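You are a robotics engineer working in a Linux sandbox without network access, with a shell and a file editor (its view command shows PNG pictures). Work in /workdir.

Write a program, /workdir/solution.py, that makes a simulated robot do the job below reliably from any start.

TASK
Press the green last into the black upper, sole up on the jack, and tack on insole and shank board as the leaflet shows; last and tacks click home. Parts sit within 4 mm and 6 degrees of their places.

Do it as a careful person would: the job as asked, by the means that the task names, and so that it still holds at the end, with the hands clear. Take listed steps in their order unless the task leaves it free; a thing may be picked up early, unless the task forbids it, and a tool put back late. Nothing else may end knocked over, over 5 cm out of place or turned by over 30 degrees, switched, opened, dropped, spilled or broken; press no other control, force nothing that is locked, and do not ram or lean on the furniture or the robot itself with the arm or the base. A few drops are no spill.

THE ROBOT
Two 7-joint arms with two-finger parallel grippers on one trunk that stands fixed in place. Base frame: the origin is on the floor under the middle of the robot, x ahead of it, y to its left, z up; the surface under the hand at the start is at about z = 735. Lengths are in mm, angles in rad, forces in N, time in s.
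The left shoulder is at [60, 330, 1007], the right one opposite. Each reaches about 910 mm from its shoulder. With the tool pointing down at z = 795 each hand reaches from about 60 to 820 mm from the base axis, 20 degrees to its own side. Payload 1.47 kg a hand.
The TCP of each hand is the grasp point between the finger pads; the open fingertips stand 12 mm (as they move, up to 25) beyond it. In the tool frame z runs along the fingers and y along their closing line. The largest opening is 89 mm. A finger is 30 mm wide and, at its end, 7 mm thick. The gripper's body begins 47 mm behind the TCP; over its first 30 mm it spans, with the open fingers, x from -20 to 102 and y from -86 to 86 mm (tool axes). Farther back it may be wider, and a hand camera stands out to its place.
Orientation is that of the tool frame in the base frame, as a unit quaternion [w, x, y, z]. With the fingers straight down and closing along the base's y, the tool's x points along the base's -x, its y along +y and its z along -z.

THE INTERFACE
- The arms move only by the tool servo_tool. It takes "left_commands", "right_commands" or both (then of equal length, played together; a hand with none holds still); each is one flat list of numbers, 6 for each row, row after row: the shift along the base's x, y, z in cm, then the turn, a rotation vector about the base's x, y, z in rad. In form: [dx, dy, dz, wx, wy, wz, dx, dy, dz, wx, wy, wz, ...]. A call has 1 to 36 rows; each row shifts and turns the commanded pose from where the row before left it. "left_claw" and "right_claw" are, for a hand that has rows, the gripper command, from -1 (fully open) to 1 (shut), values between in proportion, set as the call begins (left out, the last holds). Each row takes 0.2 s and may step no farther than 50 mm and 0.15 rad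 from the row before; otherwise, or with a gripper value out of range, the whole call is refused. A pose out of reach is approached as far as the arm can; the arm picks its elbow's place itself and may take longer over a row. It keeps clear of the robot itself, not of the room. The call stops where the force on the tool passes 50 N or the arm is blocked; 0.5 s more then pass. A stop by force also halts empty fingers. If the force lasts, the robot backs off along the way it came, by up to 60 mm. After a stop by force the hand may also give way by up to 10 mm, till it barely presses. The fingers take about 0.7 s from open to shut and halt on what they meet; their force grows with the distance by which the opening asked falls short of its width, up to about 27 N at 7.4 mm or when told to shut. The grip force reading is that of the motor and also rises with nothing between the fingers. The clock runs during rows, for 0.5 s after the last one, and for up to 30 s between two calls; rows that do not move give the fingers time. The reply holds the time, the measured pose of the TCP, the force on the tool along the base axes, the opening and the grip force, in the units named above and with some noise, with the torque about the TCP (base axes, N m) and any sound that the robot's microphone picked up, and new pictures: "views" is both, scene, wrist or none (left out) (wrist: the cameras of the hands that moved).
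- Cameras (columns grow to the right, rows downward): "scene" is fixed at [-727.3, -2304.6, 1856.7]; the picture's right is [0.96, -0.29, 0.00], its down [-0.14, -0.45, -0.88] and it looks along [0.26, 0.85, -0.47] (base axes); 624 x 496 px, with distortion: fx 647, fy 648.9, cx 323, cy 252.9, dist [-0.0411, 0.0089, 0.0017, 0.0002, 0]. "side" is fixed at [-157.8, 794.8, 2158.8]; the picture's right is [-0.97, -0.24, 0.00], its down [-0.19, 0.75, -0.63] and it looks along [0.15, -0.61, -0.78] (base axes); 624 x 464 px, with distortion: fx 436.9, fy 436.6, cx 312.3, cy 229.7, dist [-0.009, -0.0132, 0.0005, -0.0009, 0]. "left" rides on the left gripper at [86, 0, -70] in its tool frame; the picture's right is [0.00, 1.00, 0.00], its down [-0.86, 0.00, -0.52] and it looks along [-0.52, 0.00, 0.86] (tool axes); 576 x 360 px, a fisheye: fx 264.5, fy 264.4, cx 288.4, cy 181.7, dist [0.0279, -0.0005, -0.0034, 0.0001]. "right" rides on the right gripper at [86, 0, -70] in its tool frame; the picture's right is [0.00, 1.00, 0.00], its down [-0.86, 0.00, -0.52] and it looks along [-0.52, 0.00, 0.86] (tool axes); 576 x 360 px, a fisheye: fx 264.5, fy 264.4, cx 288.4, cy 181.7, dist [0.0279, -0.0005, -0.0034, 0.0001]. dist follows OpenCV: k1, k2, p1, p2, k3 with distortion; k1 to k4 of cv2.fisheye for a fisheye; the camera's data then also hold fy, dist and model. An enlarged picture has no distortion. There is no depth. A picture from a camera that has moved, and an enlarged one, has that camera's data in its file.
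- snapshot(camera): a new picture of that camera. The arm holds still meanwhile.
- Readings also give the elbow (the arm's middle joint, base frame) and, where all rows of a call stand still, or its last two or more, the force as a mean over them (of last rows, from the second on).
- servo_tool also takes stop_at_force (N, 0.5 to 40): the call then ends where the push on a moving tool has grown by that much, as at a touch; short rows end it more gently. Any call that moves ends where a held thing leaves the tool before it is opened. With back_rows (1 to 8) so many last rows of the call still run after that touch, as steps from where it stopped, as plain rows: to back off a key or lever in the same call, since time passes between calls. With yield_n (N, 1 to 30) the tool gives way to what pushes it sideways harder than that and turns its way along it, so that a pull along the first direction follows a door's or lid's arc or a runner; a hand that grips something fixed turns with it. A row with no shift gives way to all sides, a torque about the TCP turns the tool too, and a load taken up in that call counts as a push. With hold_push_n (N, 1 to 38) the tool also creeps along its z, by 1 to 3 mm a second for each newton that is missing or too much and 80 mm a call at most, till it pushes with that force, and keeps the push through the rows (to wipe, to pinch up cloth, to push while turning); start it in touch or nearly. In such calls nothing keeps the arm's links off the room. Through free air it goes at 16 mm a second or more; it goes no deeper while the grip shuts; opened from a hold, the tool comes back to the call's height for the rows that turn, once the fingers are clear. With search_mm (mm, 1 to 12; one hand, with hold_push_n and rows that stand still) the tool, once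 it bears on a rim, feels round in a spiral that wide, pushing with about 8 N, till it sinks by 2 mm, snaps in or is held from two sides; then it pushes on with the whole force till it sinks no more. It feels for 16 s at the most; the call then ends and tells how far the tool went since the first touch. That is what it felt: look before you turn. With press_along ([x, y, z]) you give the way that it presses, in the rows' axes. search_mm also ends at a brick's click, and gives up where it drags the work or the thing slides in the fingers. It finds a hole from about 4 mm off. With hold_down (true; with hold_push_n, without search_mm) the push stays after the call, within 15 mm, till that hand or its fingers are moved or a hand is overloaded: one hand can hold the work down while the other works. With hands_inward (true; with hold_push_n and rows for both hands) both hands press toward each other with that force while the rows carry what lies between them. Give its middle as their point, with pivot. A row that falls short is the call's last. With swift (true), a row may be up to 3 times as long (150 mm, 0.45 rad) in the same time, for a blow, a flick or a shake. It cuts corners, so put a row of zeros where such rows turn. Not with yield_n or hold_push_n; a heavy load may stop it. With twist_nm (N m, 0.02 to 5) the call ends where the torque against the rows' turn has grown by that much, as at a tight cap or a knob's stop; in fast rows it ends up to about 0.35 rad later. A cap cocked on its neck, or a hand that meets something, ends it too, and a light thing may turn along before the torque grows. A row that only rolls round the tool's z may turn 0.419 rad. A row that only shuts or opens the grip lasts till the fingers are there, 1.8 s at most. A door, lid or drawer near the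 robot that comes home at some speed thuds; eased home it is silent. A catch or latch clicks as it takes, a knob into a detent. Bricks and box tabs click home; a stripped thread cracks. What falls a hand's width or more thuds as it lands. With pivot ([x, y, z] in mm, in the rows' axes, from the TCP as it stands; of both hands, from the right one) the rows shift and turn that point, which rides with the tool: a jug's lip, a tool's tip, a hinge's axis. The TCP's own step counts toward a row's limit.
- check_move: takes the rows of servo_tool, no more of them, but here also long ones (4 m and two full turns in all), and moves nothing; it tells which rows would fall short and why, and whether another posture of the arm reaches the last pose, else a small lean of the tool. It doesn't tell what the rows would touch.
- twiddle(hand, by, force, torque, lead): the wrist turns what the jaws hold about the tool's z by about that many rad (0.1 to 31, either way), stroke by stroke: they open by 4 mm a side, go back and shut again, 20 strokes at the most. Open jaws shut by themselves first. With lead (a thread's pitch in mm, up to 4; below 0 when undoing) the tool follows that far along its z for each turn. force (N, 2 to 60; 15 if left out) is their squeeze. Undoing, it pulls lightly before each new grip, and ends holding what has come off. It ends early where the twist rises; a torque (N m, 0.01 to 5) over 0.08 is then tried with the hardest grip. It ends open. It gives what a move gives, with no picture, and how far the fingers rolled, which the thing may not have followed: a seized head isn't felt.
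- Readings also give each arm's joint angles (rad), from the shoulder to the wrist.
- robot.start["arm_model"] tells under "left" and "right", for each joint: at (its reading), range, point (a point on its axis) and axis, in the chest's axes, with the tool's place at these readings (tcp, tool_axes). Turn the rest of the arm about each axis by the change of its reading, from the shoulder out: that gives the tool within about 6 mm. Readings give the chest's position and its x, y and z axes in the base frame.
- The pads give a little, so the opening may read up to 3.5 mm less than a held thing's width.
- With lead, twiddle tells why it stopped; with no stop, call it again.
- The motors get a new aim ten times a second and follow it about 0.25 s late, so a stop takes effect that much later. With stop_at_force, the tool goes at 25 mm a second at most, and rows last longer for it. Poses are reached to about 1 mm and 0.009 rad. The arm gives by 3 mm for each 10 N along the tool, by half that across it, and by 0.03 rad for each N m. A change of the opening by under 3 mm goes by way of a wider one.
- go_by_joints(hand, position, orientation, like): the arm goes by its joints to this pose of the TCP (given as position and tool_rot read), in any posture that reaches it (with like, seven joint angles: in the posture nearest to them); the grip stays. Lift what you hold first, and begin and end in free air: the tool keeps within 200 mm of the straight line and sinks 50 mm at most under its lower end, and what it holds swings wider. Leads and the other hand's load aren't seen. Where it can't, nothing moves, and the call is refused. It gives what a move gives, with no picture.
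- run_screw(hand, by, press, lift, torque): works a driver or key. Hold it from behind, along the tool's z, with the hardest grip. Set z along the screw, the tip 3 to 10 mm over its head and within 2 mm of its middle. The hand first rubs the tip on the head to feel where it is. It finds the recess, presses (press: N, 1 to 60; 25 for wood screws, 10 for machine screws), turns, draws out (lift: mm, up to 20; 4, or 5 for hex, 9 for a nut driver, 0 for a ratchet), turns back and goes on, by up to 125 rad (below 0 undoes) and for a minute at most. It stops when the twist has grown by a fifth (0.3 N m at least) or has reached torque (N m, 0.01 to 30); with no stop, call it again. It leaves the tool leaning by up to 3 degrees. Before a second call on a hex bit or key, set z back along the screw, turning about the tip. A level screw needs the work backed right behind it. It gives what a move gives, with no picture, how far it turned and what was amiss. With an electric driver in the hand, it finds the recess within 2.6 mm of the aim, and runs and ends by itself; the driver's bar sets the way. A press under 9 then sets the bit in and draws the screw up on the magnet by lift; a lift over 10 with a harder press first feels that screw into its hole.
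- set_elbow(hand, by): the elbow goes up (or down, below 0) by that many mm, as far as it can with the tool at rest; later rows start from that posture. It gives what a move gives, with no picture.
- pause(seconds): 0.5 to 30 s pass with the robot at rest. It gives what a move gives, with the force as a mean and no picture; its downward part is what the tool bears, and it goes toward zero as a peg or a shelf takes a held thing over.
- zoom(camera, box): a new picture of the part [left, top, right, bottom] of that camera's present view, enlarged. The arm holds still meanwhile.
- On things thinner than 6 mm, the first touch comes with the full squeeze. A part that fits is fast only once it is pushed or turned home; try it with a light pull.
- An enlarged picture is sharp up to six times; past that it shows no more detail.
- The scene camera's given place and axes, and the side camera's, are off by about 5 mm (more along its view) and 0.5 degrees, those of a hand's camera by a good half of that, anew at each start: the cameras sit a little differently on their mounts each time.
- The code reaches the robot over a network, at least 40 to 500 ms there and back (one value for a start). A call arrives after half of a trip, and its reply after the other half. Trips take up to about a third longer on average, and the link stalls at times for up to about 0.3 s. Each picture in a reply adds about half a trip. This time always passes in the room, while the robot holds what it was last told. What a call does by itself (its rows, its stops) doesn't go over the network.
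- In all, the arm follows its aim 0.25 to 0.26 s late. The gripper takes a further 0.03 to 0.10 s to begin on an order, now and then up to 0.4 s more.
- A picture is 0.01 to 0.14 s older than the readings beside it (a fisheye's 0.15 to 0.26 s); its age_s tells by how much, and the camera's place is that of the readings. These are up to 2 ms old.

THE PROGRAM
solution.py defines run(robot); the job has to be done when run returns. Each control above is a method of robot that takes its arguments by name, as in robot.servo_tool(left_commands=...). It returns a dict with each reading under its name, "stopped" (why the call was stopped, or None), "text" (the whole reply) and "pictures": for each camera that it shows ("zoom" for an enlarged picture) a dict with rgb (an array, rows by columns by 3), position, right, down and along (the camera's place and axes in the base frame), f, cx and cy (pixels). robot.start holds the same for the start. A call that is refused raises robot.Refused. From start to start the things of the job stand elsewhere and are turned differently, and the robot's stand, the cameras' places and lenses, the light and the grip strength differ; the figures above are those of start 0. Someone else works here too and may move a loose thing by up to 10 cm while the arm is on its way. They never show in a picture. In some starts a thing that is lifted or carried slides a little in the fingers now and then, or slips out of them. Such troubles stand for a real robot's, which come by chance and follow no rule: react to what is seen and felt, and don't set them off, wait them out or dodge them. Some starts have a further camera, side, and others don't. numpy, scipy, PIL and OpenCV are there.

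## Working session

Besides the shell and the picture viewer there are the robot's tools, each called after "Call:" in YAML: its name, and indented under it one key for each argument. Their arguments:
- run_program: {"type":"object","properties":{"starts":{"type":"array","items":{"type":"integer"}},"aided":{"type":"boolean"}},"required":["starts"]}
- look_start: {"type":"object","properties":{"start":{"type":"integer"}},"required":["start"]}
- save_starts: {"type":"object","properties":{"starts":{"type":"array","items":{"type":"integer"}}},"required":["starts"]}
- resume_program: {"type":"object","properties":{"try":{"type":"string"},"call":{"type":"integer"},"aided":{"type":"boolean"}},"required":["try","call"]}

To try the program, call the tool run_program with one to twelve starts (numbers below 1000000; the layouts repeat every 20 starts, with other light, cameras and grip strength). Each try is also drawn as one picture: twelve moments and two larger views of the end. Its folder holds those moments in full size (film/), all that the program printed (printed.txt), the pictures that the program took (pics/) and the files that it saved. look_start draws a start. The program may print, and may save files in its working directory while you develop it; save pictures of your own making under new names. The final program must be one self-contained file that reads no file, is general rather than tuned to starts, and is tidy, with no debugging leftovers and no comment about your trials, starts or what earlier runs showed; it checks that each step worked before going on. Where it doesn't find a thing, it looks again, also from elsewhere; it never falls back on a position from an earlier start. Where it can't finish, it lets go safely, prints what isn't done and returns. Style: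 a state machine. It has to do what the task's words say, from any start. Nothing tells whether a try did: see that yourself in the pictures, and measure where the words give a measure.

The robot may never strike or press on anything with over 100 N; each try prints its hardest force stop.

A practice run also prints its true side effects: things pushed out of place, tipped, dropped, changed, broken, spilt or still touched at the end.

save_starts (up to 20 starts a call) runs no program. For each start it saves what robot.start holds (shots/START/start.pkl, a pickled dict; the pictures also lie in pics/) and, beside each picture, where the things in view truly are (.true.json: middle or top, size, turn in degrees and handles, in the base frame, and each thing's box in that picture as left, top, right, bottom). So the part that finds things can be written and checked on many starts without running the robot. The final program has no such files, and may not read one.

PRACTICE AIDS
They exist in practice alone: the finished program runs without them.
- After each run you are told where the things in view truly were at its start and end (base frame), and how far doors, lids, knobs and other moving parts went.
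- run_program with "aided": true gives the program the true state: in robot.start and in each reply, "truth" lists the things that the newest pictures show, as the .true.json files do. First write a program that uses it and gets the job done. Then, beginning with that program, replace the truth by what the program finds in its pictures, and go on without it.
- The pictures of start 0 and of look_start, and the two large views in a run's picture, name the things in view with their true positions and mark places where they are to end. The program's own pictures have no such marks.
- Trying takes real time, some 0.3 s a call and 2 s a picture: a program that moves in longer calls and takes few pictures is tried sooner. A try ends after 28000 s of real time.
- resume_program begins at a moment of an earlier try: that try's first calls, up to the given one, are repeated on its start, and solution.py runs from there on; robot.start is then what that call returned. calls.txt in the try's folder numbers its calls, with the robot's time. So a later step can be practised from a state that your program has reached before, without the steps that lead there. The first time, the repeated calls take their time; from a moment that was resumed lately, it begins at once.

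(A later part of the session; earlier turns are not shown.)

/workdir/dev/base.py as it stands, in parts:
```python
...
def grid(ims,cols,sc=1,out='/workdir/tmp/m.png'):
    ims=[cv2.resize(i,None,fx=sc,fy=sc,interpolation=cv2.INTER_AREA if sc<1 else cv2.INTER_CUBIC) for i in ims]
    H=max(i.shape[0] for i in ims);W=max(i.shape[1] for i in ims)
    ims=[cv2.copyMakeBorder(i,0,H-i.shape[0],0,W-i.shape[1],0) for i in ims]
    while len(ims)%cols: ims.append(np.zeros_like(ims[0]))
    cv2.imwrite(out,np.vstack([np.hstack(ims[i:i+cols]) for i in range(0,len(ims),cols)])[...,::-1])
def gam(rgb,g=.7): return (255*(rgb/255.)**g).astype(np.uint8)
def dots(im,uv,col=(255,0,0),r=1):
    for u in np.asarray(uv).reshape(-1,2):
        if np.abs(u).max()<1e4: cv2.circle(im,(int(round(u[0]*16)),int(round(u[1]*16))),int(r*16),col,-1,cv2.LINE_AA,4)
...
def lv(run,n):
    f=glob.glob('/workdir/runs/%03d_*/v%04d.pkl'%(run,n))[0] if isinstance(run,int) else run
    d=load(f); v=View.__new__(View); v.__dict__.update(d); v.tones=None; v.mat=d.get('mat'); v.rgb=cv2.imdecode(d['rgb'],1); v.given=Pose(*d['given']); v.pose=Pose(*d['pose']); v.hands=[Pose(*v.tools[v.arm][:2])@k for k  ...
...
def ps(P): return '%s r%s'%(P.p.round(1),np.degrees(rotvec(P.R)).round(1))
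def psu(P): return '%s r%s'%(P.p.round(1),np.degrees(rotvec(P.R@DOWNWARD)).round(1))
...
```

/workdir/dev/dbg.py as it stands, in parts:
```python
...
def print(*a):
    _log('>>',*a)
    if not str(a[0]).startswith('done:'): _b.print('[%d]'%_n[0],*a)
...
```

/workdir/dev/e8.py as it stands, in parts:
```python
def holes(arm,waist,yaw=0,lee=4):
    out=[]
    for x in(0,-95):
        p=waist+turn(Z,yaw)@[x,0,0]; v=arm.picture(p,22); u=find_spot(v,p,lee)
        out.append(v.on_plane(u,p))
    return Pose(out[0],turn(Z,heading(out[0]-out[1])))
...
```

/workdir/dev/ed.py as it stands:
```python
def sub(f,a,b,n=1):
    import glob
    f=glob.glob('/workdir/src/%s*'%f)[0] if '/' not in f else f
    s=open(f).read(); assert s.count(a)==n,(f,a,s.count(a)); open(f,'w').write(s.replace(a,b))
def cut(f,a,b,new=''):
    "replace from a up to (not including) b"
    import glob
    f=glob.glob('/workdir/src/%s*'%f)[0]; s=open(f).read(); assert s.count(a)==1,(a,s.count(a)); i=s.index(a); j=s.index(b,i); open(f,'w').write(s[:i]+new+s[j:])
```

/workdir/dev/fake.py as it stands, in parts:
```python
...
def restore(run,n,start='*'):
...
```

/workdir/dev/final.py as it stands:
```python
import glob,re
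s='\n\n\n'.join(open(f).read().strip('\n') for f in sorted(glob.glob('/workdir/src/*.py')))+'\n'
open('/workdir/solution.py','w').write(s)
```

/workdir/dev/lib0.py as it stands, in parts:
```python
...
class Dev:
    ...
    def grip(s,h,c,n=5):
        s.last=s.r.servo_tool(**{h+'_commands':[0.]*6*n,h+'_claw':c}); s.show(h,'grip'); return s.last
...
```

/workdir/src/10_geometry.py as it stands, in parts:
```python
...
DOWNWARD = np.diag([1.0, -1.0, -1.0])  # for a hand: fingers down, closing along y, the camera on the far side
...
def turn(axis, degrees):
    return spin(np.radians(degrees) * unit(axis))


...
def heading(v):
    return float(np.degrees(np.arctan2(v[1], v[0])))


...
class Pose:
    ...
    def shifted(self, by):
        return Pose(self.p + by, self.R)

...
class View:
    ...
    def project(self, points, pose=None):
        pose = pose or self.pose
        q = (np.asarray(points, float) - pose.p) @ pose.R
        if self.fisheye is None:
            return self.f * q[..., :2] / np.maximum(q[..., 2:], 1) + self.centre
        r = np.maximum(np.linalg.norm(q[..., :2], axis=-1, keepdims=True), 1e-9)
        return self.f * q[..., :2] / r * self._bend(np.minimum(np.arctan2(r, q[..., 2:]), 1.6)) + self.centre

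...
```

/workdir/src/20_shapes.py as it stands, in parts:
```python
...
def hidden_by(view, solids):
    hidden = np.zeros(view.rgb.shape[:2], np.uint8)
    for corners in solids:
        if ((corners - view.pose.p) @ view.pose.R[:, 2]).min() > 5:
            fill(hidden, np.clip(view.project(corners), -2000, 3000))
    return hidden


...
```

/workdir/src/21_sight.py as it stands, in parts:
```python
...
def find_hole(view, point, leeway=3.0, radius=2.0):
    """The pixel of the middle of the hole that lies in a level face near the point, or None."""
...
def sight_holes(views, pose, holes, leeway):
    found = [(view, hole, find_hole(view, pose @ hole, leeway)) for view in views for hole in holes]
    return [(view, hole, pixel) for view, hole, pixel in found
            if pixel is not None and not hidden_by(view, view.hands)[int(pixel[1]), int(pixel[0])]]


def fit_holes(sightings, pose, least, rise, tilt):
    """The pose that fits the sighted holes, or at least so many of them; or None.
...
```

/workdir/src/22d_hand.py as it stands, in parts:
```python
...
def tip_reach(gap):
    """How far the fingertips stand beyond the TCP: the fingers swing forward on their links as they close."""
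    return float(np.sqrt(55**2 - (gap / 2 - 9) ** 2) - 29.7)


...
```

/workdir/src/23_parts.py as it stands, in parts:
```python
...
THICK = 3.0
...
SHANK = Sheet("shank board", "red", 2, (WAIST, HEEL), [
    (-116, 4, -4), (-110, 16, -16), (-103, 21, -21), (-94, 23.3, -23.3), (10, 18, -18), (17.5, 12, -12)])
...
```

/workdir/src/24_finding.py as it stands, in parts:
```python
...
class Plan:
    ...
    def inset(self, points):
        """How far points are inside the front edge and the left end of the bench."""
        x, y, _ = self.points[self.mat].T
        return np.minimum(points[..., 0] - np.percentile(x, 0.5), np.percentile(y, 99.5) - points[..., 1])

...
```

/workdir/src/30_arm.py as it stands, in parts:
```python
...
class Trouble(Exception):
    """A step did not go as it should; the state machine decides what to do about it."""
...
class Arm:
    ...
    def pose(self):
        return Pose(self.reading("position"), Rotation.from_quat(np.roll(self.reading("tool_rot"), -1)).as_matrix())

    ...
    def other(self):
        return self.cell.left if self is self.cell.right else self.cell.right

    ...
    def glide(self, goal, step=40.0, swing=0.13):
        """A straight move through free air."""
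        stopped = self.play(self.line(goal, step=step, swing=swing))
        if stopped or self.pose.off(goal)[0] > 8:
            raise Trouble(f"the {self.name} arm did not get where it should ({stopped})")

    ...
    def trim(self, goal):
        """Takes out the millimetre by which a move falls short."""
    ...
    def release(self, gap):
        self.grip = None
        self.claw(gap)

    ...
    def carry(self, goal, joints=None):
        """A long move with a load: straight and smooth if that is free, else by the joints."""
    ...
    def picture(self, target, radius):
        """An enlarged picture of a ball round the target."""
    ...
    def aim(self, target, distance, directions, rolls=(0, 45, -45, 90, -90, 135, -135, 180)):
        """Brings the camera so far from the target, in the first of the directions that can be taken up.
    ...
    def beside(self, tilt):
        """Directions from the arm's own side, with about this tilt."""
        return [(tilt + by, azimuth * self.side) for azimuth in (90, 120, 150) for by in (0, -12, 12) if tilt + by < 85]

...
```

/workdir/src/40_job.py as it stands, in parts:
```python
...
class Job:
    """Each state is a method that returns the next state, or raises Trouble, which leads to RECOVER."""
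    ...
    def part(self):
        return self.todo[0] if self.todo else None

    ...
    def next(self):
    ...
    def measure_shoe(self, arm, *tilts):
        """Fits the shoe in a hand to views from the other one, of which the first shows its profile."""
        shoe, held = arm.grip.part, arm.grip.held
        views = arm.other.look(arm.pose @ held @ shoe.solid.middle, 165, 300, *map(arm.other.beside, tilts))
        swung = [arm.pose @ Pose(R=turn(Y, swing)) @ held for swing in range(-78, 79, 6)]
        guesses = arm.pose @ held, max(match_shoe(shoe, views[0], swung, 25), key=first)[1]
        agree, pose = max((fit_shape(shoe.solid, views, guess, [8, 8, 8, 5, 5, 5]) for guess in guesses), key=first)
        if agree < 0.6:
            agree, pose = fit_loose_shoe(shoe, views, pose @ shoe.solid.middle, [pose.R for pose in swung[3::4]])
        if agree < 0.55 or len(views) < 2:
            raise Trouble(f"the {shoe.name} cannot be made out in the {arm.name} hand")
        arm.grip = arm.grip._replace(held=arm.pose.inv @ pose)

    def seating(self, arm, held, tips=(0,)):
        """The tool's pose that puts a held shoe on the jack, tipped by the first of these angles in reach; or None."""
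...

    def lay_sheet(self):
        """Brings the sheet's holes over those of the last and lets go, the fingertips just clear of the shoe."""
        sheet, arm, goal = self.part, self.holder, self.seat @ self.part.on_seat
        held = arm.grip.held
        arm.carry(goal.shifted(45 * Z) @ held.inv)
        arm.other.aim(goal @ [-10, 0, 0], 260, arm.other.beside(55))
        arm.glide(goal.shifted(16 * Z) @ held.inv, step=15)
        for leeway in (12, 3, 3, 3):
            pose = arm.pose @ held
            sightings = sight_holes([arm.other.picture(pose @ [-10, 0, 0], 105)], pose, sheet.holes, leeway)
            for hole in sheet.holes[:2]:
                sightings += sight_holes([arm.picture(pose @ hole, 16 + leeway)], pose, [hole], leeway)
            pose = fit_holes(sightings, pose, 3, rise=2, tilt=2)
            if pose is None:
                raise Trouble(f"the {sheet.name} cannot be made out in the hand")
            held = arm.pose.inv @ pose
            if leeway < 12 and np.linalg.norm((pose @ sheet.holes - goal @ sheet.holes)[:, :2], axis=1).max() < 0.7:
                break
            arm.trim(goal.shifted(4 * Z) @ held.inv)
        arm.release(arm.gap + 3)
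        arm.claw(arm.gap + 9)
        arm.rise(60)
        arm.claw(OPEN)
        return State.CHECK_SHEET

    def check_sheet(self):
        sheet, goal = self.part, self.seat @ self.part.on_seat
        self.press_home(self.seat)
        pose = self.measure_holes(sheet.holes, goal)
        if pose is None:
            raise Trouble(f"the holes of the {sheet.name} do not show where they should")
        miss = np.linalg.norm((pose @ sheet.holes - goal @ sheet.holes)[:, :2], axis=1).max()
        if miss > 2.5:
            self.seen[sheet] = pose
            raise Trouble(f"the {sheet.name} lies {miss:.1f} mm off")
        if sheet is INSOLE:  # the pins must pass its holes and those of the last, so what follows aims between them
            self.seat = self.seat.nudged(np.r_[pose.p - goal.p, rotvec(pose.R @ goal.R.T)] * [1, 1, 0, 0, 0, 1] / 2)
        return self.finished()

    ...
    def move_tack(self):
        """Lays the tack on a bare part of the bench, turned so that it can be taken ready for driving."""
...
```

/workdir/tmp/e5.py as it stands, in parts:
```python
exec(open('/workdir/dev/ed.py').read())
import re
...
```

```bash
cd /workdir && cat > tmp/s48.py <<'E'
exec(open('/workdir/dev/base.py').read())
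exec(open('/workdir/dev/fake.py').read()) if False else None
V=[lv('/workdir/runs/047_start48/v%04d.pkl'%n,0) for n in (266,267,268)]
tool=Pose(*V[0].tools['right'][:2]); pose=tool@SHANK.grip.inv
print(ps(pose),SHANK.holes)
ims=[]
for v in V:
    im=gam(v.rgb).copy()
    h=hidden_by(v,v.hands); im[h]=(im[h]*.6+np.array([0,0,100])).astype(np.uint8)
    for hole in SHANK.holes:
        dots(im,v.project(pose@hole),(255,0,0),2)
        for lw in (12,3):
            p=find_hole(v,pose@hole,lw); print(v.n,lw,p,v.project(pose@hole), None if p is None else h[int(p[1]),int(p[0])])
            if p is not None: dots(im,p,(0,255,0),1.5)
    ims.append(im)
print(V[0].pose.p-pose.p, V[0].tools['left'][0])
grid(ims,3,1)
E
python tmp/s48.py; grep -n "Sheet" -A22 src/23_parts.py | head -60
```

```text
[412.2 205.  880.6] r[ 0.2  0.2 -0.1] [[  0.   0.   0.]
 [-95.  -0.  -0.]]
14:class Sheet:
15-    """The insole or the shank board. Its frame is on the upper face, at the waist hole, with x to the toe."""
16-
17-    GRIP = -53.0  # between two rails
18-
19-    def __init__(self, name, colour, layer, holes, edges):
20-        self.name, self.holes, self.on_seat = name, np.outer(holes, X), Pose(layer * THICK * Z)
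21-        x, left, right = np.array(edges, float).T
22-        self.outline = np.r_[np.c_[x, left], np.c_[x, right][::-1]]
23-        self.pattern = Pattern(((colour,), 0, [self.outline]))
24-        self.points = np.c_[self.outline, np.zeros(len(self.outline))]
25-        left, right = (np.interp(self.GRIP - 15, x, side) for side in (left, right))
26-        self.width = left - right
27-        self.grip = Pose([self.GRIP, (left + right) / 2, tip_reach(self.width) - THICK - 2.5], DOWNWARD)
28-
29-
30-HEEL, WAIST, TOE = -95.0, 0.0, 75.0
31:INSOLE = Sheet("insole", "white", 1, (WAIST, HEEL, TOE), [
32-    (-122, 5, -5), (-118, 14, -14), (-110, 21, -21), (-100, 25, -25), (-85, 26.5, -26), (-70, 27.5, -25.5),
33-    (-35, 28.5, -21), (-20, 30.5, -20.5), (0, 33.5, -24), (25, 38, -33.5), (45, 39.5, -39.5), (60, 37.5, -40),
34-    (80, 31.5, -35.5), (100, 21.5, -26), (115, 10.5, -15), (122, 2, -6)])
35:SHANK = Sheet("shank board", "red", 2, (WAIST, HEEL), [
36-    (-116, 4, -4), (-110, 16, -16), (-103, 21, -21), (-94, 23.3, -23.3), (10, 18, -18), (17.5, 12, -12)])
37-
38-
39-class Shoe:
40-    """The upper or the last. Its frame is that of its shape."""
41-
42-    def __init__(self, name, paints, solid, ankle, sole):
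43-        self.name, self.paints, self.solid = name, paints, solid
44-        self.points = solid.corners[::3].reshape(-1, 3)
45-        self.pattern = Pattern((paints, 30, [np.r_[solid.corners[:, 1, :2], solid.corners[::-1, -2, :2]]]))
46-        ends = [Pose(R=turn(Z, end)) for end in (0, 180)]
47-        self.sole_grips = [Pose(sole, turn(Y, lean)) @ Pose(-20 * Z) @ end
48-                           for end in ends for lean in (0, 12, 24, 36, -15)]
49-        self.other_grips = [grip @ end for end in ends for grip in (
50-            ankle @ Pose(R=DOWNWARD), Pose([24, 10, 32], turn(X, 90)), Pose([24, -14, 32], turn(X, -90)))]
51-
52-    def resting(self, place, yaw, roll):
53-        """Its pose on the bench; the roll is 0 with the sole up and 180 with the sole down."""
54-        R = turn(Z, yaw) @ turn(X, roll) @ DOWNWARD
55-        middle = R @ self.solid.middle
56-        return Pose([place[0] - middle[0], place[1] - middle[1], BENCH - (self.points @ R[2]).min()], R)
57-Traceback (most recent call last):
  File "/workdir/tmp/s48.py", line 9, in <module>
    h=hidden_by(v,v.hands); im[h]=(im[h]*.6+np.array([0,0,100])).astype(np.uint8)
                                   ~~~~~^~~
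numpy._core._exceptions._ArrayMemoryError: Unable to allocate 4.27 GiB for an array with shape (576, 576, 576, 3) and data type float64
```

View /workdir/tmp/m.png

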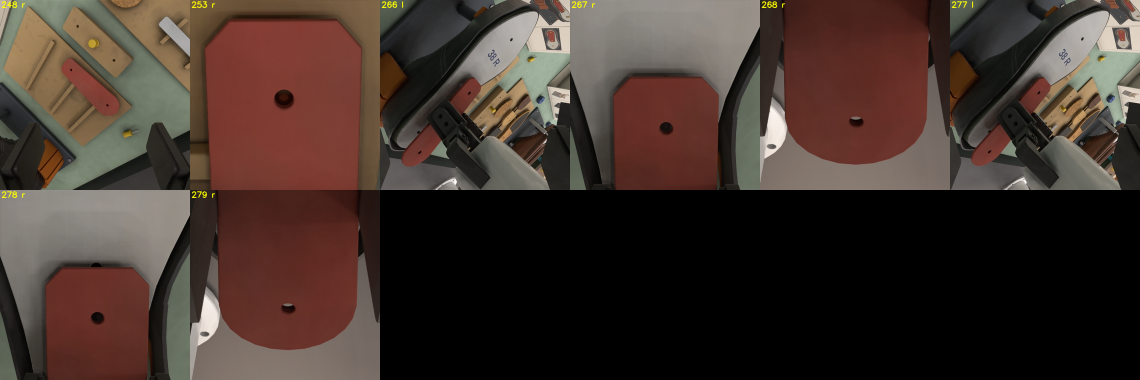

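```bash
cd /workdir && sed -i 's/h=hidden_by(v,v.hands);/h=hidden_by(v,v.hands)>0;/' tmp/s48.py && python tmp/s48.py
```

```text
[412.2 205.  880.6] r[ 0.2  0.2 -0.1] [[  0.   0.   0.]
 [-95.  -0.  -0.]]
266 12 [309.55 256.74] [301.46 264.65] False
266 3 None [301.46 264.65] None
266 12 None [138.   428.37] None
266 3 None [138.   428.37] None
267 12 [291.74 388.61] [290.59 296.16] False
267 3 None [290.59 296.16] None
267 12 None [289.89 860.3 ] None
267 3 None [289.89 860.3 ] None
268 12 None [ 291.68 -572.79] None
268 3 None [ 291.68 -572.79] None
268 12 None [290.66 254.72] None
268 3 None [290.66 254.72] None
[ -9.73 212.39 135.21] [374.5 318.1 978.3]
```

View /workdir/tmp/m.png

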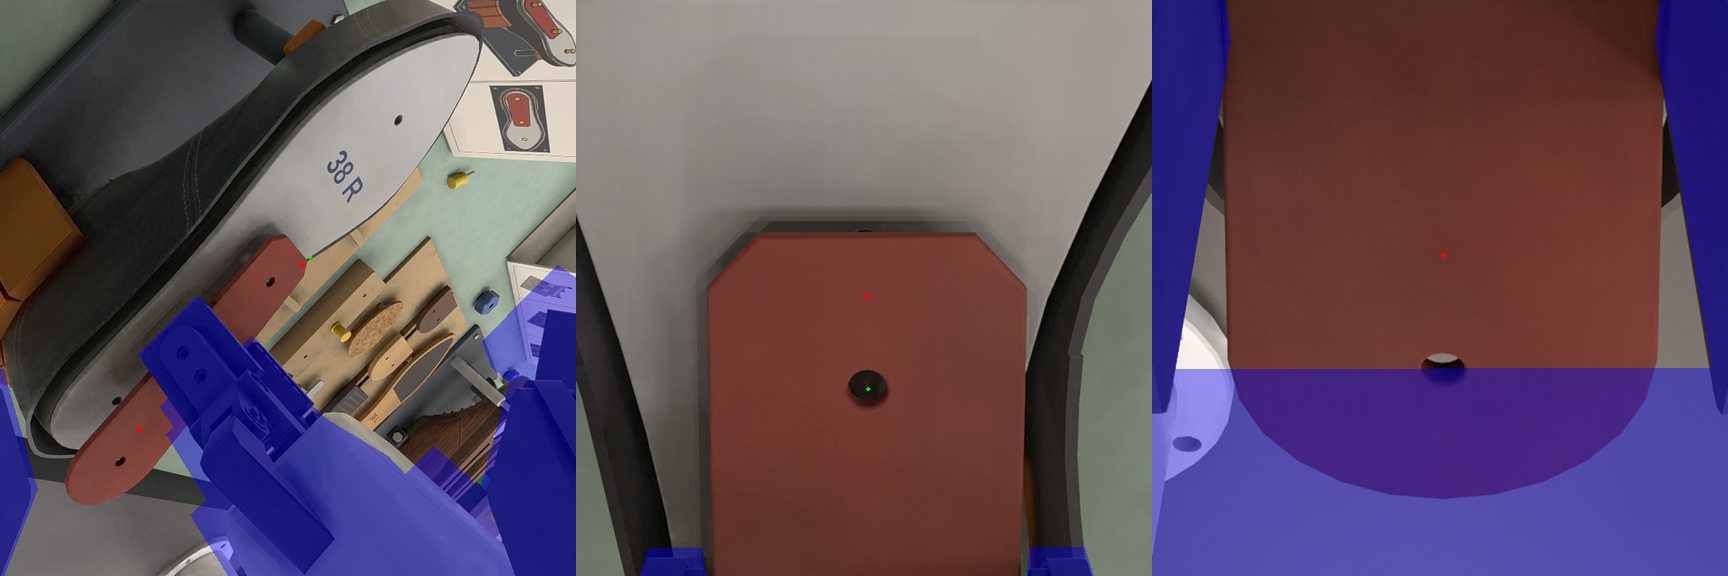

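```bash
cd /workdir && cat src/22d_hand.py; sed -n 120,215p src/30_arm.py; sed -n 1,30p dev/ed.py; cat dev/fake.py | head -60; ls dev; grep -n "" runs/047_start48/calls.txt | sed -n 250,268p | cut -c1-200
```

```text
# ---------------------------------------------------------------- the gripper

OPEN = 89.0
CAMERA_TILT = 31.15
CAMERA = Pose([86, 0, -69], turn(Y, -CAMERA_TILT) @ turn(Z, 90))


def box(x, y, z):
    return np.array(list(itertools.product(x, y, z)), float)


def tip_reach(gap):
    """How far the fingertips stand beyond the TCP: the fingers swing forward on their links as they close."""
    return float(np.sqrt(55**2 - (gap / 2 - 9) ** 2) - 29.7)


def hand_solids(gap):
    """The gripper as boxes in the tool frame."""
    tip, half = tip_reach(gap), gap / 2
    solids = [box((-22, 22), (-52, 52), (-80, -47)), box((-40, 40), (-52, 52), (-150, -80))]
    for s in (1, -1):
        solids += [box((-15.5, 15.5), (s * half, s * (half + 7)), (tip - 40, tip)),
                   box((-10, 10), (s * half, s * (half + 13)), (tip - 42, tip - 8)),
                   box((-13, 13), (s * half, s * (half + 27)), (tip - 58, tip - 36)),
                   np.vstack([box((-13, 13), (s * half, s * (half + 36)), (tip - 50,)),
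                              box((-13, 13), (s * 15, s * 62), (-80,))])]
    return solids + [box((-58, -30), (-20, 20), (-125, -72)), box((74, 108), (-16, 16), (-98, -60)),
                     np.vstack([box((74, 88), (-8, 8), (-86,)), box((25, 42), (-8, 8), (-125,))])]


def in_the_way(gap):
    """What the hand's own camera sees of it: the fingers and the front of the body."""
    return hand_solids(gap)[2:10] + [box((-20, 48), (-75, 75), (-47,))]


def surface_points(solids, spacing=9.0):
    """Points along all lines between the corners of each solid."""
    points = []
    for corners in solids:
        for a, b in itertools.combinations(corners, 2):
            points.append(np.linspace(a, b, int(np.linalg.norm(b - a) / spacing) + 2))
    points = np.concatenate(points)
    return points[np.unique(np.round(points / 3), axis=0, return_index=True)[1]]


@functools.lru_cache(maxsize=None)
def hand_points(gap):
    return surface_points(hand_solids(gap))
        points = pose @ self.skin(3)
        middles, radii = self.links(joints)
        everything, size = np.vstack([points, middles]), np.r_[np.zeros(len(points)), radii]
        theirs, their_size = self.other.balls(self.other.joints if opposite is None else opposite)
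        apart = cdist(everything, theirs) - their_size - size[:, None]
        return float(min((self.cell.distance(everything) - size).min(), apart.min()))

    def skin(self, every):
        """Some of the points on the hand and on what it holds, in the tool frame."""
        points = hand_points(int(self.gap))[::every]
        return np.vstack([points, self.grip.held @ self.grip.part.points]) if self.grip else points

    def balls(self, joints):
        middles, radii = self.links(joints)
        points = self.forward(joints)[0] @ self.skin(4)[::3]
        return np.vstack([middles, points]), np.r_[radii, np.full(len(points), 8.0)]

    # -- motion

    def line(self, goal, start=None, step=40.0, swing=0.13):
        start = start or self.pose
        shift, about = goal.p - start.p, rotvec(goal.R @ start.R.T)
        count = int(np.ceil(max(np.linalg.norm(shift) / step, np.linalg.norm(about) / swing, 1)))
        shares = np.arange(1, count + 1) / count
        if count > 3:
            shares = np.cumsum(np.r_[0.3, 0.7, np.ones(count - 2), 0.7, 0.3]) / count
        return [start.nudged(s * np.r_[shift, about]) for s in shares]

    def servo(self, rows, **options):
        return self.cell.call("servo_tool", **{f"{self.name}_commands": np.ravel(rows).tolist()}, **options)

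    def play(self, poses, **options):
        """Sends the poses as rows. Returns why the arm was stopped, or None."""
        rows = [np.r_[(b.p - a.p) / 10, rotvec(b.R @ a.R.T)] for a, b in zip([self.pose] + poses, poses)]
        for i in range(0, len(rows), 36):
            reply = self.servo(rows[i:i + 36], **options)
            if reply["stopped"]:
                return reply["stopped"]
        return None

    def glide(self, goal, step=40.0, swing=0.13):
        """A straight move through free air."""
        stopped = self.play(self.line(goal, step=step, swing=swing))
        if stopped or self.pose.off(goal)[0] > 8:
            raise Trouble(f"the {self.name} arm did not get where it should ({stopped})")

    def feel(self, goal, force, step=5.0):
        """A slow straight move that ends at a touch. Returns whether it did."""
        stopped = self.play(self.line(goal, step=step), stop_at_force=force)
        if self.grip and not self.holds():
            raise Trouble(f"the {self.grip.part.name} has left the {self.name} hand")
        if not stopped and self.pose.off(goal)[0] > 3:  # it still pushes, with too little force for a stop
            self.play([self.pose.shifted(self.pose.p - goal.p)])
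            return True
        return stopped is not None

    def trim(self, goal):
        """Takes out the millimetre by which a move falls short."""
        if max(self.pose.off(goal)) > 3:
            self.glide(goal, step=8, swing=0.04)
        for _ in range(3):
            far, turned = self.pose.off(goal)
            if far < 0.55 and turned < 0.4:
                break
            self.play([self.pose.nudged(0.6 * np.r_[goal.p - self.pose.p, rotvec(goal.R @ self.pose.R.T)])])

    def rise(self, by, step=20.0):
        """Goes straight up; at the end of its reach the arm draws in as well."""
        goal = self.pose.shifted(by * Z)
        if by > 35 and not self.follow([goal], self.joints):
            goal = goal.shifted(by / 2 * unit((self.pivots[0] - goal.p) * [1, 1, 0]))
        self.glide(goal, step=step)

    def claw(self, gap):
        """Opens or shuts the fingers to this gap; 0 is the full squeeze."""
        gap = min(float(gap), OPEN)
        if gap != self.asked:
            self.asked = gap
            self.servo(np.zeros(6), **{f"{self.name}_claw": 1 - 2 * gap / OPEN})

    def holds(self):
        return self.gap > self.asked + 2.5

    def take(self, part, pose, gap, source=None):
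        """Shuts the fingers on a part that has this pose."""
        self.claw(gap)
        if not self.holds():
            raise Trouble(f"the {self.name} hand did not get hold of the {part.name}")
        self.grip = Grip(part, self.pose.inv @ pose, source or pose)

    def release(self, gap):
        self.grip = None
        self.claw(gap)

    def set_down(self, lowest, gap):
        if self.feel(lowest, 2, step=4):
def sub(f,a,b,n=1):
    import glob
    f=glob.glob('/workdir/src/%s*'%f)[0] if '/' not in f else f
    s=open(f).read(); assert s.count(a)==n,(f,a,s.count(a)); open(f,'w').write(s.replace(a,b))
def cut(f,a,b,new=''):
    "replace from a up to (not including) b"
    import glob
    f=glob.glob('/workdir/src/%s*'%f)[0]; s=open(f).read(); assert s.count(a)==1,(a,s.count(a)); i=s.index(a); j=s.index(b,i); open(f,'w').write(s[:i]+new+s[j:])
# offline: restore a Job from a snapshot with a kinematic fake robot
exec(open('/workdir/dev/base.py').read())
import zlib,re
_d=open('/workdir/dev/dbg.py').read()
exec(_d[_d.index('def _dec'):_d.index('def _wrap')])
class Fake:
    class Refused(Exception): pass
    def __init__(s,start): s.start=load('/workdir/shots/%d/start.pkl'%(start%20)); s.verbose=False
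    def put(s,arm,q,pose=None):
        P=pose or arm.forward(q)[0]
        r={arm.name+'_position':P.p,arm.name+'_tool_rot':np.roll(Rotation.from_matrix(P.R).as_quat(),1),arm.name+'_joint angles':q,'stopped':None,'text':''}
        s.cell.reply.update(r); return r
    def go_by_joints(s,hand,position,orientation,like):
        if s.verbose: print('  go',hand,np.round(position),np.round(like,2))
        return s.put(getattr(s.cell,hand),np.array(like),Pose(position,qR(orientation)))
    def pause(s,seconds): return {'stopped':None,'text':''}
    def servo_tool(s,**k):
        for arm in s.cell.arms:
            if arm.name+'_commands' in k:
                P,q=arm.pose,arm.joints
                for row in np.reshape(k[arm.name+'_commands'],(-1,6)):
                    P=P.nudged(np.r_[row[:3]*10,row[3:]]); q2=arm.inverse(P,q)
                    if q2 is None: print('  servo cannot follow',P.p); break
                    q=q2
                r=s.put(arm,q,P)
                if arm.name+'_claw' in k: r[arm.name+'_finger_gap']=(1-k[arm.name+'_claw'])*OPEN/2
        return r
def restore(run,n,start='*'):
    f=glob.glob('/workdir/runs/%03d_start%s/s%04d.bin'%(run,start,n))[0]
    rb=Fake(int(re.search(r'start(\d+)',f).group(1))); job=Job(rb); rb.cell=job.cell
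    st=_dec(pickle.loads(zlib.decompress(open(f,'rb').read())),job)
    for k in('todo','uncalibrated','rounds','heads','seen','jack','seat','tack'): setattr(job,k,st.get(k,0))
    job.blocks.update(st['blocks']); job.blocks.pop('trunk',0); job.blocks.update(jack_blocks(job.jack))
    for a,(m,g,k) in zip(job.cell.arms,st['arms']):
        a.mount,a.grip,a.asked=m,g,k; rb.put(a,a.posture(a.home),a.home)
    for a,e in zip(job.cell.arms,st.get('readings',[])):
        rb.put(a,e[0],e[1]); job.cell.reply[a.name+'_finger_gap']=e[2]
    P=Plan.__new__(Plan); P.middle=np.array([560,0,BENCH]); P.grain=4.; P.points=level_grid(P.middle,620,4.); P.mat=np.unpackbits(st['mat'])[:311*311].reshape(311,311)>0
    job.plan=P
    return job
def why(arm,q):
    pose=arm.forward(q)[0]; pts=pose@arm.skin(3); m,r=arm.links(q)
    E,S=np.vstack([pts,m]),np.r_[np.zeros(len(pts)),r]; out={}
    for k,g in arm.cell.blocks.items():
        d=np.min([b.distance(E) for b in g],axis=0)-S if g else np.array([999]); i=d.argmin(); out[getattr(k,'name',k)]=(round(d.min()),'hand' if i<len(pts) else i-len(pts))
    T,TS=arm.other.balls(arm.other.joints); d=cdist(E,T)-TS-S[:,None]; i,j=np.unravel_index(d.argmin(),d.shape); out['other']=(round(d.min()),'hand' if i<len(pts) else i-len(pts),j)
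    return {k:v for k,v in out.items() if v[0]<40}
base.py
build.sh
dbg.py
drops.py
e1.py
e10.py
e11.py
e12.py
e13.py
e2.py
e3.py
e4.py
e5.py
e6.py
e7.py
e8.py
e9.py
ed.py
fake.py
final.py
flip.py
geo.py
kin.py
lib0.py
mkshapes.py
model.py
mont.py
p.sh
pv.py
sheetdrops.py
sheets.py
sum.py
swing.py
t48.py
t49.py
t_cast.py
t_cast2.py
t_cast3.py
t_jack.py
t_loose.py
t_loose2.py
t_paint.py
t_turn.py
topple.py
turns.py
vs.py
ways.py
250:250 497.3 s go_by_joints
251:251 500.2 s servo_tool
252:252 501.6 s pause
253:253 502.0 s zoom
254:254 504.5 s servo_tool
255:255 505.6 s servo_tool
256:256 506.6 s servo_tool
257:257 507.8 s servo_tool
258:258 509.2 s servo_tool
259:259 510.7 s servo_tool
260:260 513.0 s servo_tool
261:261 516.4 s servo_tool
262:262 518.6 s go_by_joints
263:263 519.9 s go_by_joints
264:264 521.2 s servo_tool
265:265 522.6 s pause
266:266 523.0 s zoom
267:267 523.6 s zoom
268:268 524.2 s zoom
```

```bash
cd /workdir && cat > tmp/e.py <<'E'
exec(open('/workdir/dev/ed.py').read())
cut('40','    def lay_sheet(self):','        arm.release(arm.gap + 3)','''    def measure_sheet(self, arm, held, leeway):
        """How the sheet lies in the hand, by its holes as both cameras see them. It may have slid in the fingers."""
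        sheet, expected = self.part, arm.pose @ held
        side = arm.other.picture(expected @ [-10, 0, 0], 100 + 2 * leeway)
        own = [arm.picture(expected @ hole, 10 + 3 * leeway) for hole in sheet.holes[:2]]
        for least, slip in itertools.product((4, 3), sheet.slips):
            sightings = sight_holes([side], expected @ slip, sheet.holes, leeway)
            for view, hole in zip(own, sheet.holes):
                sightings += sight_holes([view], expected @ slip, [hole], leeway)
            pose = fit_holes(sightings, expected @ slip, least, rise=2, tilt=2)
            if pose is not None:
                return arm.pose.inv @ pose
        raise Trouble(f"the {sheet.name} cannot be made out in the hand")

    def lay_sheet(self):
        """Brings the sheet's holes over those of the last and lets go, the fingertips just clear of the shoe."""
        sheet, arm, goal = self.part, self.holder, self.seat @ self.part.on_seat
        held = arm.grip.held
        arm.carry(goal.shifted(45 * Z) @ held.inv)
        arm.other.aim(goal @ [-10, 0, 0], 260, arm.other.beside(55)[self.troubles[sheet] % 5:])
        arm.glide(goal.shifted(16 * Z) @ held.inv, step=15)
        for leeway in (12, 3, 3, 3):
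            held = self.measure_sheet(arm, held, leeway)
            if leeway < 12 and sheet.miss(arm.pose @ held, goal) < 0.7:
                break
            arm.trim(goal.shifted(4 * Z) @ held.inv)
''')
sub('40','''        miss = np.linalg.norm((pose @ sheet.holes - goal @ sheet.holes)[:, :2], axis=1).max()
        if miss > 2.5:
            self.seen[sheet] = pose
            raise Trouble(f"the {sheet.name} lies {miss:.1f} mm off")
''','''        if sheet.miss(pose, goal) > 2.5:
            self.seen[sheet] = pose
            raise Trouble(f"the {sheet.name} lies {sheet.miss(pose, goal):.1f} mm off")
''')
sub('23','''tip_reach(self.width) - THICK - 2.5], DOWNWARD)
''','''tip_reach(self.width) - THICK - 2.5], DOWNWARD)
        self.slips = [Pose(self.GRIP * X, turn(Y, swing)) @ Pose((slide - self.GRIP) * X)
                      for swing in (0, 10, -10) for slide in (0, -14, 14, -28, 28)]

    def miss(self, pose, goal):
        """How far, seen from above, the worst of its holes is from where it should be."""
        return np.linalg.norm((pose @ self.holes - goal @ self.holes)[:, :2], axis=1).max()
''')
E
python tmp/e.py && cat > tmp/s48b.py <<'E'
exec(open('/workdir/dev/base.py').read())
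import time
for n0 in (266,277,288):
    V=[lv('/workdir/runs/047_start48/v%04d.pkl'%n,0) for n in (n0,n0+1,n0+2)]
    class A: pass
    a=A(); a.other=A(); a.pose=Pose(*V[0].tools['right'][:2]); it=iter(V)
    a.picture=a.other.picture=lambda *k: next(it)
    j=A(); j.part=SHANK; t=time.time()
    h=Job.measure_sheet(j,a,SHANK.grip.inv,12); print(ps(SHANK.grip@h), (SHANK.grip@h)@[-40,0,0],time.time()-t)
E
python tmp/s48b.py; cat dev/build.sh; cat dev/p.sh; for r in 047_start20 046_start40; do echo == $r; grep -n "MOVE_TACK\|>>\|take\|left the\|heard" runs/$r/log.txt | cut -c1-170 | head -60; done
```

```text
[-14.1  -0.1  -4.8] r[ 0.   5.9 -0. ] [-53.86  -0.09  -0.68] 0.4943506717681885
[-14.1  -0.1  -5.1] r[ 0.  6. -0.] [-53.92  -0.09  -0.98] 0.485903263092041
[-24.4  -0.1  -5.9] r[ 0.   4.8 -0. ] [-64.26  -0.11  -2.52] 0.607917070388794
#!/bin/bash
# build.sh [final | RUN CALL [STATE [STOP]]]
cd /workdir
if [ "$1" = final ]; then python dev/final.py
else cat src/*.py dev/dbg.py > solution.py
  if [ -n "$1" ]; then python - "$@" <<'P' >> solution.py
import sys,glob,base64
a=sys.argv[1:]+['','']; f=glob.glob('/workdir/runs/%s/s%04d.bin'%(a[0],int(a[1])))[0]
print('def run(robot): resume(robot,%r,%d,%r,%r)'%(base64.b64encode(open(f,'rb').read()).decode(),int(a[1]),a[2] or None,a[3] or None))
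P
  fi
fi
python -c "exec(open('/workdir/solution.py').read())" && wc -l solution.py
#!/bin/bash
# short print of a run's log
sed -e "s/'name': //; s/'size': \[[^]]*\], //; s/ None \[\]//; s/, /,/g" $1/printed.txt | cut -c1-${2:-220}
== 047_start20
10:   [86] take left [492.   74.1 760.5] gap 12.0 asked 0.0
11:87 t156 MOVE_TACK clearing of the jack
15:>> done: clearing of the jack
23:   [115] take left [645.9 228.7 794.7] gap 64.5 asked 0.0
30:   [128] take right [631.2 216.6 966.8] gap 74.0 asked 0.0
40:>> done: upper
49:   [169] take left [629.9 355.3 796.5] gap 56.0 asked 0.0
50:   [172] stopped in row 5 (left hand): the held thing left the tool; the commanded pose is now the measured one
52:>> PICK_SHOE: the left arm did not get where it should (stopped in row 5 (left hand): the held thing left the tool; the commanded pose is now the measured one)
65:   [226] take left [621.3 265.6 797. ] gap 55.9 asked 0.0
72:   [239] take right [623.7 204.5 965.1] gap 59.7 asked 0.0
82:   [260] touch [614.4 106.8 883.2] heard: snap
84:>> done: last
88:   [285] take left [566.  -30.  769.1] gap 53.8 asked 47.8
96:>> done: insole
100:   [333] take left [ 559.3 -120.1  770.5] gap 44.4 asked 39.0
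107:>> done: shank board
113:   [375] take left [487.7 207.4 760.2] gap 12.1 asked 0.0
114:376 t647 MOVE_TACK waist tack
115:   [378] stopped in row 7 (left hand): the held thing left the tool; the commanded pose is now the measured one heard: thud
116:>> MOVE_TACK: the left arm was stopped on its way (stopped in row 7 (left hand): the held thing left the tool; the commanded pose is now the measured one)
122:   [417] take right [ 765.7 -180.   761.4] gap 12.6 asked 0.0
124:   [420] stopped in row 17 (right hand): the held thing left the tool; the commanded pose is now the measured one
125:>> DRIVE_TACK: the right arm was stopped on its way (stopped in row 17 (right hand): the held thing left the tool; the commanded pose is now the measured one)
131:   [460] take right [562.  -49.8 766. ] gap 12.3 asked 0.0
132:461 t788 MOVE_TACK waist tack
139:   [493] take left [520.7 226.4 760.4] gap 12.2 asked 0.0
140:   [495] stopped in row 7 (left hand): the held thing left the tool; the commanded pose is now the measured one
141:>> PICK_TACK: the left arm did not get where it should (stopped in row 7 (left hand): the held thing left the tool; the commanded pose is now the measured one)
147:   [539] take left [551.8 223.7 760.4] gap 11.7 asked 0.0
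154:   [554] touch [661.8 124.5 887.1] heard: snap
156:>> done: waist tack
161:   [579] take left [ 489.2 -200.7  760.3] gap 12.5 asked 0.0
168:   [595] touch [565.9 124.6 883.8] heard: snap
170:>> done: heel tack
175:>> FIND_TACK: no loose tack is in sight
180:>> FIND_TACK: no loose tack is in sight
201:>> FIND_TACK: no loose tack is in sight
206:>> FIND_TACK: no loose tack is in sight
211:>> FIND_TACK: no loose tack is in sight
215:>> FIND_TACK: no loose tack is in sight
220:>> FIND_TACK: no loose tack is in sight
224:>> FIND_TACK: no loose tack is in sight
245:>> FIND_TACK: no loose tack is in sight
251:>> FIND_TACK: no loose tack is in sight
255:>> FIND_TACK: no loose tack is in sight
258:>> not done: toe tack
== 046_start40
10:   [88] take left [491.6  74.1 760.8] gap 12.6 asked 0.0
11:89 t166 MOVE_TACK clearing of the jack
12:   [93] stopped in row 7 (left hand): the held thing left the tool; the commanded pose is now the measured one heard: thud
13:>> MOVE_TACK: the left arm was stopped on its way (stopped in row 7 (left hand): the held thing left the tool; the commanded pose is now the measured one)
16:>> done: clearing of the jack
24:   [133] take left [646.3 225.5 796.8] gap 65.0 asked 0.0
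27:>> PICK_SHOE: practice topple 1
43:   [185] take left [654.  188.5 802.2] gap 74.3 asked 0.0
53:>> done: upper
62:>> PICK_SHOE: the last has been moved
75:   [270] take left [586.5 340.1 796.9] gap 56.4 asked 0.0
77:>> PICK_SHOE: practice topple -1
90:   [330] take left [621.4 254.9 796.7] gap 56.3 asked 0.0
93:>> offer last [  0. 140. 230.] roll 90
95:   [334] stopped in row 13 (left hand): the held thing left the tool; the commanded pose is now the measured one heard: thud
97:>> TURN_SHOE: the left arm was stopped on its way (stopped in row 13 (left hand): the held thing left the tool; the commanded pose is now the measured one)
109:>> PICK_SHOE: the fingers cannot get at the last
121:>> PICK_SHOE: the fingers cannot get at the last
133:>> PICK_SHOE: the fingers cannot get at the last
136:>> not done: last, insole, shank board, waist tack, heel tack, toe tack
```

```bash
cd /workdir && cat > tmp/e.py <<'E'
exec(open('/workdir/dev/ed.py').read())
sub('40','''    def measure_sheet(self, arm, held, leeway):
        """How the sheet lies in the hand, by its holes as both cameras see them. It may have slid in the fingers."""
        sheet, expected = self.part, arm.pose @ held
''','''    def measure_sheet(self, arm, leeway):
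        """Fits the sheet in a hand to its holes as both cameras see them. It may have slid in the fingers."""
        sheet, expected = arm.grip.part, arm.pose @ arm.grip.held
''')
sub('40','''                return arm.pose.inv @ pose
        raise Trouble(f"the {sheet.name} cannot be made out in the hand")''','''                arm.grip = arm.grip._replace(held=arm.pose.inv @ pose)
                return pose
        raise Trouble(f"the {sheet.name} cannot be made out in the hand")''')
cut('40','''        held = arm.grip.held
        arm.carry(goal.shifted(45''','        arm.release(arm.gap + 3)','''        arm.carry(goal.shifted(45 * Z) @ arm.grip.held.inv)
        arm.other.aim(goal @ [-10, 0, 0], 260, arm.other.beside(55)[self.troubles[sheet] % 5:])
        arm.glide(goal.shifted(16 * Z) @ arm.grip.held.inv, step=15)
        for leeway in (12, 3, 3, 3):
            pose = self.measure_sheet(arm, leeway)
            if leeway < 12 and sheet.miss(pose, goal) < 0.7:
                break
            arm.trim(goal.shifted(4 * Z) @ arm.grip.held.inv)
''')
E
python tmp/e.py && dev/build.sh 047_start48 260 LAY_SHEET FIND_TACK && cat > tmp/t20.py <<'E'
exec(open('/workdir/dev/fake.py').read())
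for r,n,s in ((47,376,20),(46,89,40),(47,87,20)):
    j=restore(r,n,s); a=j.holder; print('---',r,n,'jack',j.jack.p,'tool',psu(a.pose),'src',a.grip.source.p,heading(a.grip.source.R[:,0]),'inset',j.plan.inset(a.grip.source.p))
    _p=Arm.play
    def play(self,poses,**k):
        if poses: print('   play',len(poses),psu(poses[-1]),'inset %.0f'%j.plan.inset(poses[-1].p))
        return _p(self,poses,**k)
    Arm.play=play
    try: j.move_tack()
    except Exception as e: print(e)
    Arm.play=_p
E
python tmp/t20.py; sed -n 108,116p runs/047_start20/log.txt;  sed -n 5,14p runs/047_start20/log.txt; cat src/38_grips.py
```

```text
2395 solution.py
--- 47 376 jack [654.34 105.68 735.  ] tool [486.7 207.9 791. ] r[  0.    0.  130.1] src [482.21 214.16 741.83] 130.04895830857626 inset 42.2146103537994
   play 2 [486.7 207.9 816. ] r[  0.    0.  130.1] inset 47
   play 7 [520.3 327.5 816. ] r[ -0.   0. 135.] inset 80
   play 2 [520.3 327.5 780.2] r[ -0.   0. 135.] inset 80
   play 8 [520.3 327.5 757.2] r[ -0.   0. 135.] inset 80
   play 7 [520.3 327.5 847.2] r[ -0.   0. 135.] inset 80
--- 46 89 jack [655.23 105.7  735.  ] tool [490.5  74.3 790.6] r[  -0.4   -0.5 -176.8] src [499.36  72.57 741.66] -126.75303423549936 inset 59.35536194139297
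   play 2 [490.5  74.3 815.6] r[  -0.4   -0.5 -176.8] inset 50
   play 2 [490.5  74.3 840.6] r[  -0.4   -0.5 -176.8] inset 50
   play 2 [490.5  74.3 865.6] r[  -0.4   -0.5 -176.8] inset 50
   play 46 [480.5 215.1 865.6] r[  0.3   0.3 130. ] inset 40
   play 7 [480.5 215.1 780.3] r[  0.3   0.3 130. ] inset 40
   play 8 [480.5 215.1 757.3] r[  0.3   0.3 130. ] inset 40
   play 7 [480.5 215.1 847.3] r[  0.3   0.3 130. ] inset 40
--- 47 87 jack [654.34 105.68 735.  ] tool [492.2  74.  789.7] r[  -0.    -0.  -176.6] src [499.23  72.49 740.29] -126.48033034748175 inset 59.231052263034314
   play 2 [492.2  74.  814.7] r[  -0.    -0.  -176.6] inset 52
   play 2 [492.2  74.  839.7] r[  -0.    -0.  -176.6] inset 52
   play 2 [492.2  74.  864.7] r[  -0.    -0.  -176.6] inset 52
   play 46 [480.9 214.8 864.7] r[  0.   -0.  129.9] inset 41
   play 7 [480.9 214.8 781. ] r[ -0.   -0.  129.9] inset 41
   play 8 [480.9 214.8 758. ] r[ -0.   -0.  129.9] inset 41
   play 7 [480.9 214.8 848. ] r[ -0.   -0.  129.9] inset 41
   truth shank board [611.0, 106.0, 864.0] 0.0 0
358 t615 FIND_TACK waist tack
   [366] fit_tack head [487.4 208.  741.6] az 130 el 2
366 t627 PICK_TACK waist tack
   [373] touch [487.7 207.4 760.2]
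   [375] take left [487.7 207.4 760.2] gap 12.1 asked 0.0
376 t647 MOVE_TACK waist tack
   [378] stopped in row 7 (left hand): the held thing left the tool; the commanded pose is now the measured one heard: thud
>> MOVE_TACK: the left arm was stopped on its way (stopped in row 7 (left hand): the held thing left the tool; the commanded pose is now the measured one)
   [70] fit_mount n[21, 14] [ 4.   1.3 -4. ] r[ 0.  -0.   0.1] miss 0.27
70 t124 FIND_TACK clearing of the jack
   [78] fit_tack head [504.   79.  740.6] az -126 el -2
78 t138 PICK_TACK clearing of the jack
   [84] touch [492.1  73.8 759.2]
   [86] take left [492.   74.1 760.5] gap 12.0 asked 0.0
87 t156 MOVE_TACK clearing of the jack
   [92] carried in 2 calls [0.4, 0.0, -0.1, 2.3, -0.0, 0.8, 2.5] room 59
   [94] touch [480.  214.8 760.6]
97 t179 FIND_TACK clearing of the jack


# ---------------------------------------------------------------- ways to get at a tack

Grip = collections.namedtuple("Grip", "part held source")  # the part's pose in the tool frame, and where it was taken
Way = collections.namedtuple("Way", "cost tool opening width ready")  # from a ready grip the tack can be driven


def stands(tack):
    return tack.R[2, 0] < -0.9


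def lying_grip(tack, floor, twist, lean, along, lift):
    """A grip on a lying tack: the tool's pose, the width between its pads, and how high their edge passes the head.

    The pads are twisted from the tack's length and lean onto one corner, which is lifted so far off the floor.
    The head's middle is so far along them.
    """
    R, reach = turn(Z, heading(-tack.R[:, 0]) + twist) @ turn(Y, lean) @ DOWNWARD, tip_reach(2 * FLANGE)
    middle = np.r_[(tack @ SPOOL.middle)[:2], floor + FLANGE]
    edge = FLANGE + (15 * abs(R[2, 0]) + along * R[2, 0] + lift - FLANGE) / -R[2, 2]
    tool = Pose(middle - R @ [along, 0, reach + edge - FLANGE], R)
    x, y, z = (tool.inv @ tack @ Tack.points).T
    y = np.r_[0, y[(np.abs(x) < 17) & (z < reach + 4)]]
    return tool @ Pose((y.max() + y.min()) / 2 * Y), np.ptp(y), edge


def tack_ways(tack, floor):
    """The grips on a tack that stands in its block or lies on a floor of this height. Ready ones come first."""
    if stands(tack):
        place = tack.p + (2.5 + tip_reach(2 * FLANGE)) * Z
        for yaw in (0, 45, -45, 90, -90):
            yield Way(abs(yaw) / 90, Pose(place, turn(Z, yaw) @ DOWNWARD), 26, 12, True)
        return
    if abs(tack.R[2, 0]) < 0.17:
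        yield from (Way(0, lying_grip(tack, floor, 0, 0, -9.4, 0.5)[0], opening, 12, True) for opening in (25, 20))
    for twist, lean, along, lift in itertools.product(
            range(0, 360, 10), (0, -12, 12, -22, 22, -33), (0, 5, -5, 9, -9, 12.5, -12.5), (0.5, 2.5, 4.5, 6.5)):
        tool, width, edge = lying_grip(tack, floor, twist, lean, along, lift)
        askew = abs((twist + 90) % 180 - 90)
        cost = (np.interp(askew, (0, 30, 60, 90), (0, 2, 3, 2)) + abs(lean) / 30 + abs(along) / 30
                + np.interp(edge, (2.5, 5, 7), (0, 1.5, 5)) * np.interp(askew, (0, 90), (1, 0.3)))
        if edge < 7:
            yield from (Way(cost + (12 - spare) / 12, tool, width + spare, width, False) for spare in (12, 6))


def pin_down(held, azimuth):
    """The turn of the tool that points a held tack's pin down, with the hand's camera toward this azimuth."""
    R = frame(-Z, X) @ held.R.T
    return turn(Z, azimuth - heading(R @ (CAMERA.p - held.p))) @ R
```

Call:
resume_program:
  try: "047_start48"
  call: 260
  aided: true

```text
start 48: the program ran to its end; ended at 549 s after 29 calls; force stops 0; side effects: none; picture: runs/048_start48/film.png
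truly, at the start (base frame, mm): moulded upper middle [355.0, 344.0, 773.0], turned 1.0 degrees; punched insole middle [417.0, 56.0, 750.0], turned 1.0 degrees; shank board middle [364.0, -35.0, 750.0], turned 1.0 degrees; tack-holed last middle [389.0, 461.0, 777.0], turned -2.0 degrees; insole tack middle [245.0, -25.0, 741.0], turned 164.0 degrees; insole tack middle [407.0, -104.0, 757.0], turned 92.0 degrees; insole tack middle [594.0, -104.0, 741.0], turned -120.0 degrees; tack block middle [407.0, -104.0, 746.0], turned -88.0 degrees; cork filler middle [435.0, -188.0, 751.0], turned 0.0 degrees; steel shank strip middle [310.0, -188.0, 750.0], turned 0.0 degrees; ribbed heel tip middle [348.0, -275.0, 753.0], turned -90.0 degrees; tan lift middle [424.0, -275.0, 752.0], turned 0.0 degrees; insole rest middle [417.0, 21.0, 742.0], turned -89.0 degrees; chestnut lift middle [270.0, -275.0, 752.0], turned 0.0 degrees; soling parts board middle [385.0, -290.0, 742.0], turned -90.0 degrees; dark lift middle [502.0, -275.0, 752.0], turned 0.0 degrees
truly, at the end (base frame, mm): moulded upper middle [441.0, 309.0, 773.0], turned 2.0 degrees; punched insole middle [398.0, 50.0, 750.0], turned -3.0 degrees; shank board middle [361.0, 206.0, 861.0], turned 0.0 degrees; tack-holed last middle [410.0, 204.0, 815.0], turned -2.0 degrees; insole tack middle [245.0, -25.0, 741.0], turned 164.0 degrees; insole tack middle [407.0, -104.0, 757.0], turned 92.0 degrees; insole tack middle [594.0, -104.0, 741.0], turned -120.0 degrees; insole rest middle [417.0, 21.0, 742.0], turned -89.0 degrees; lasting leaflet middle [680.0, 150.0, 868.0], turned -88.0 degrees; tack block middle [407.0, -104.0, 746.0], turned -88.0 degrees
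```

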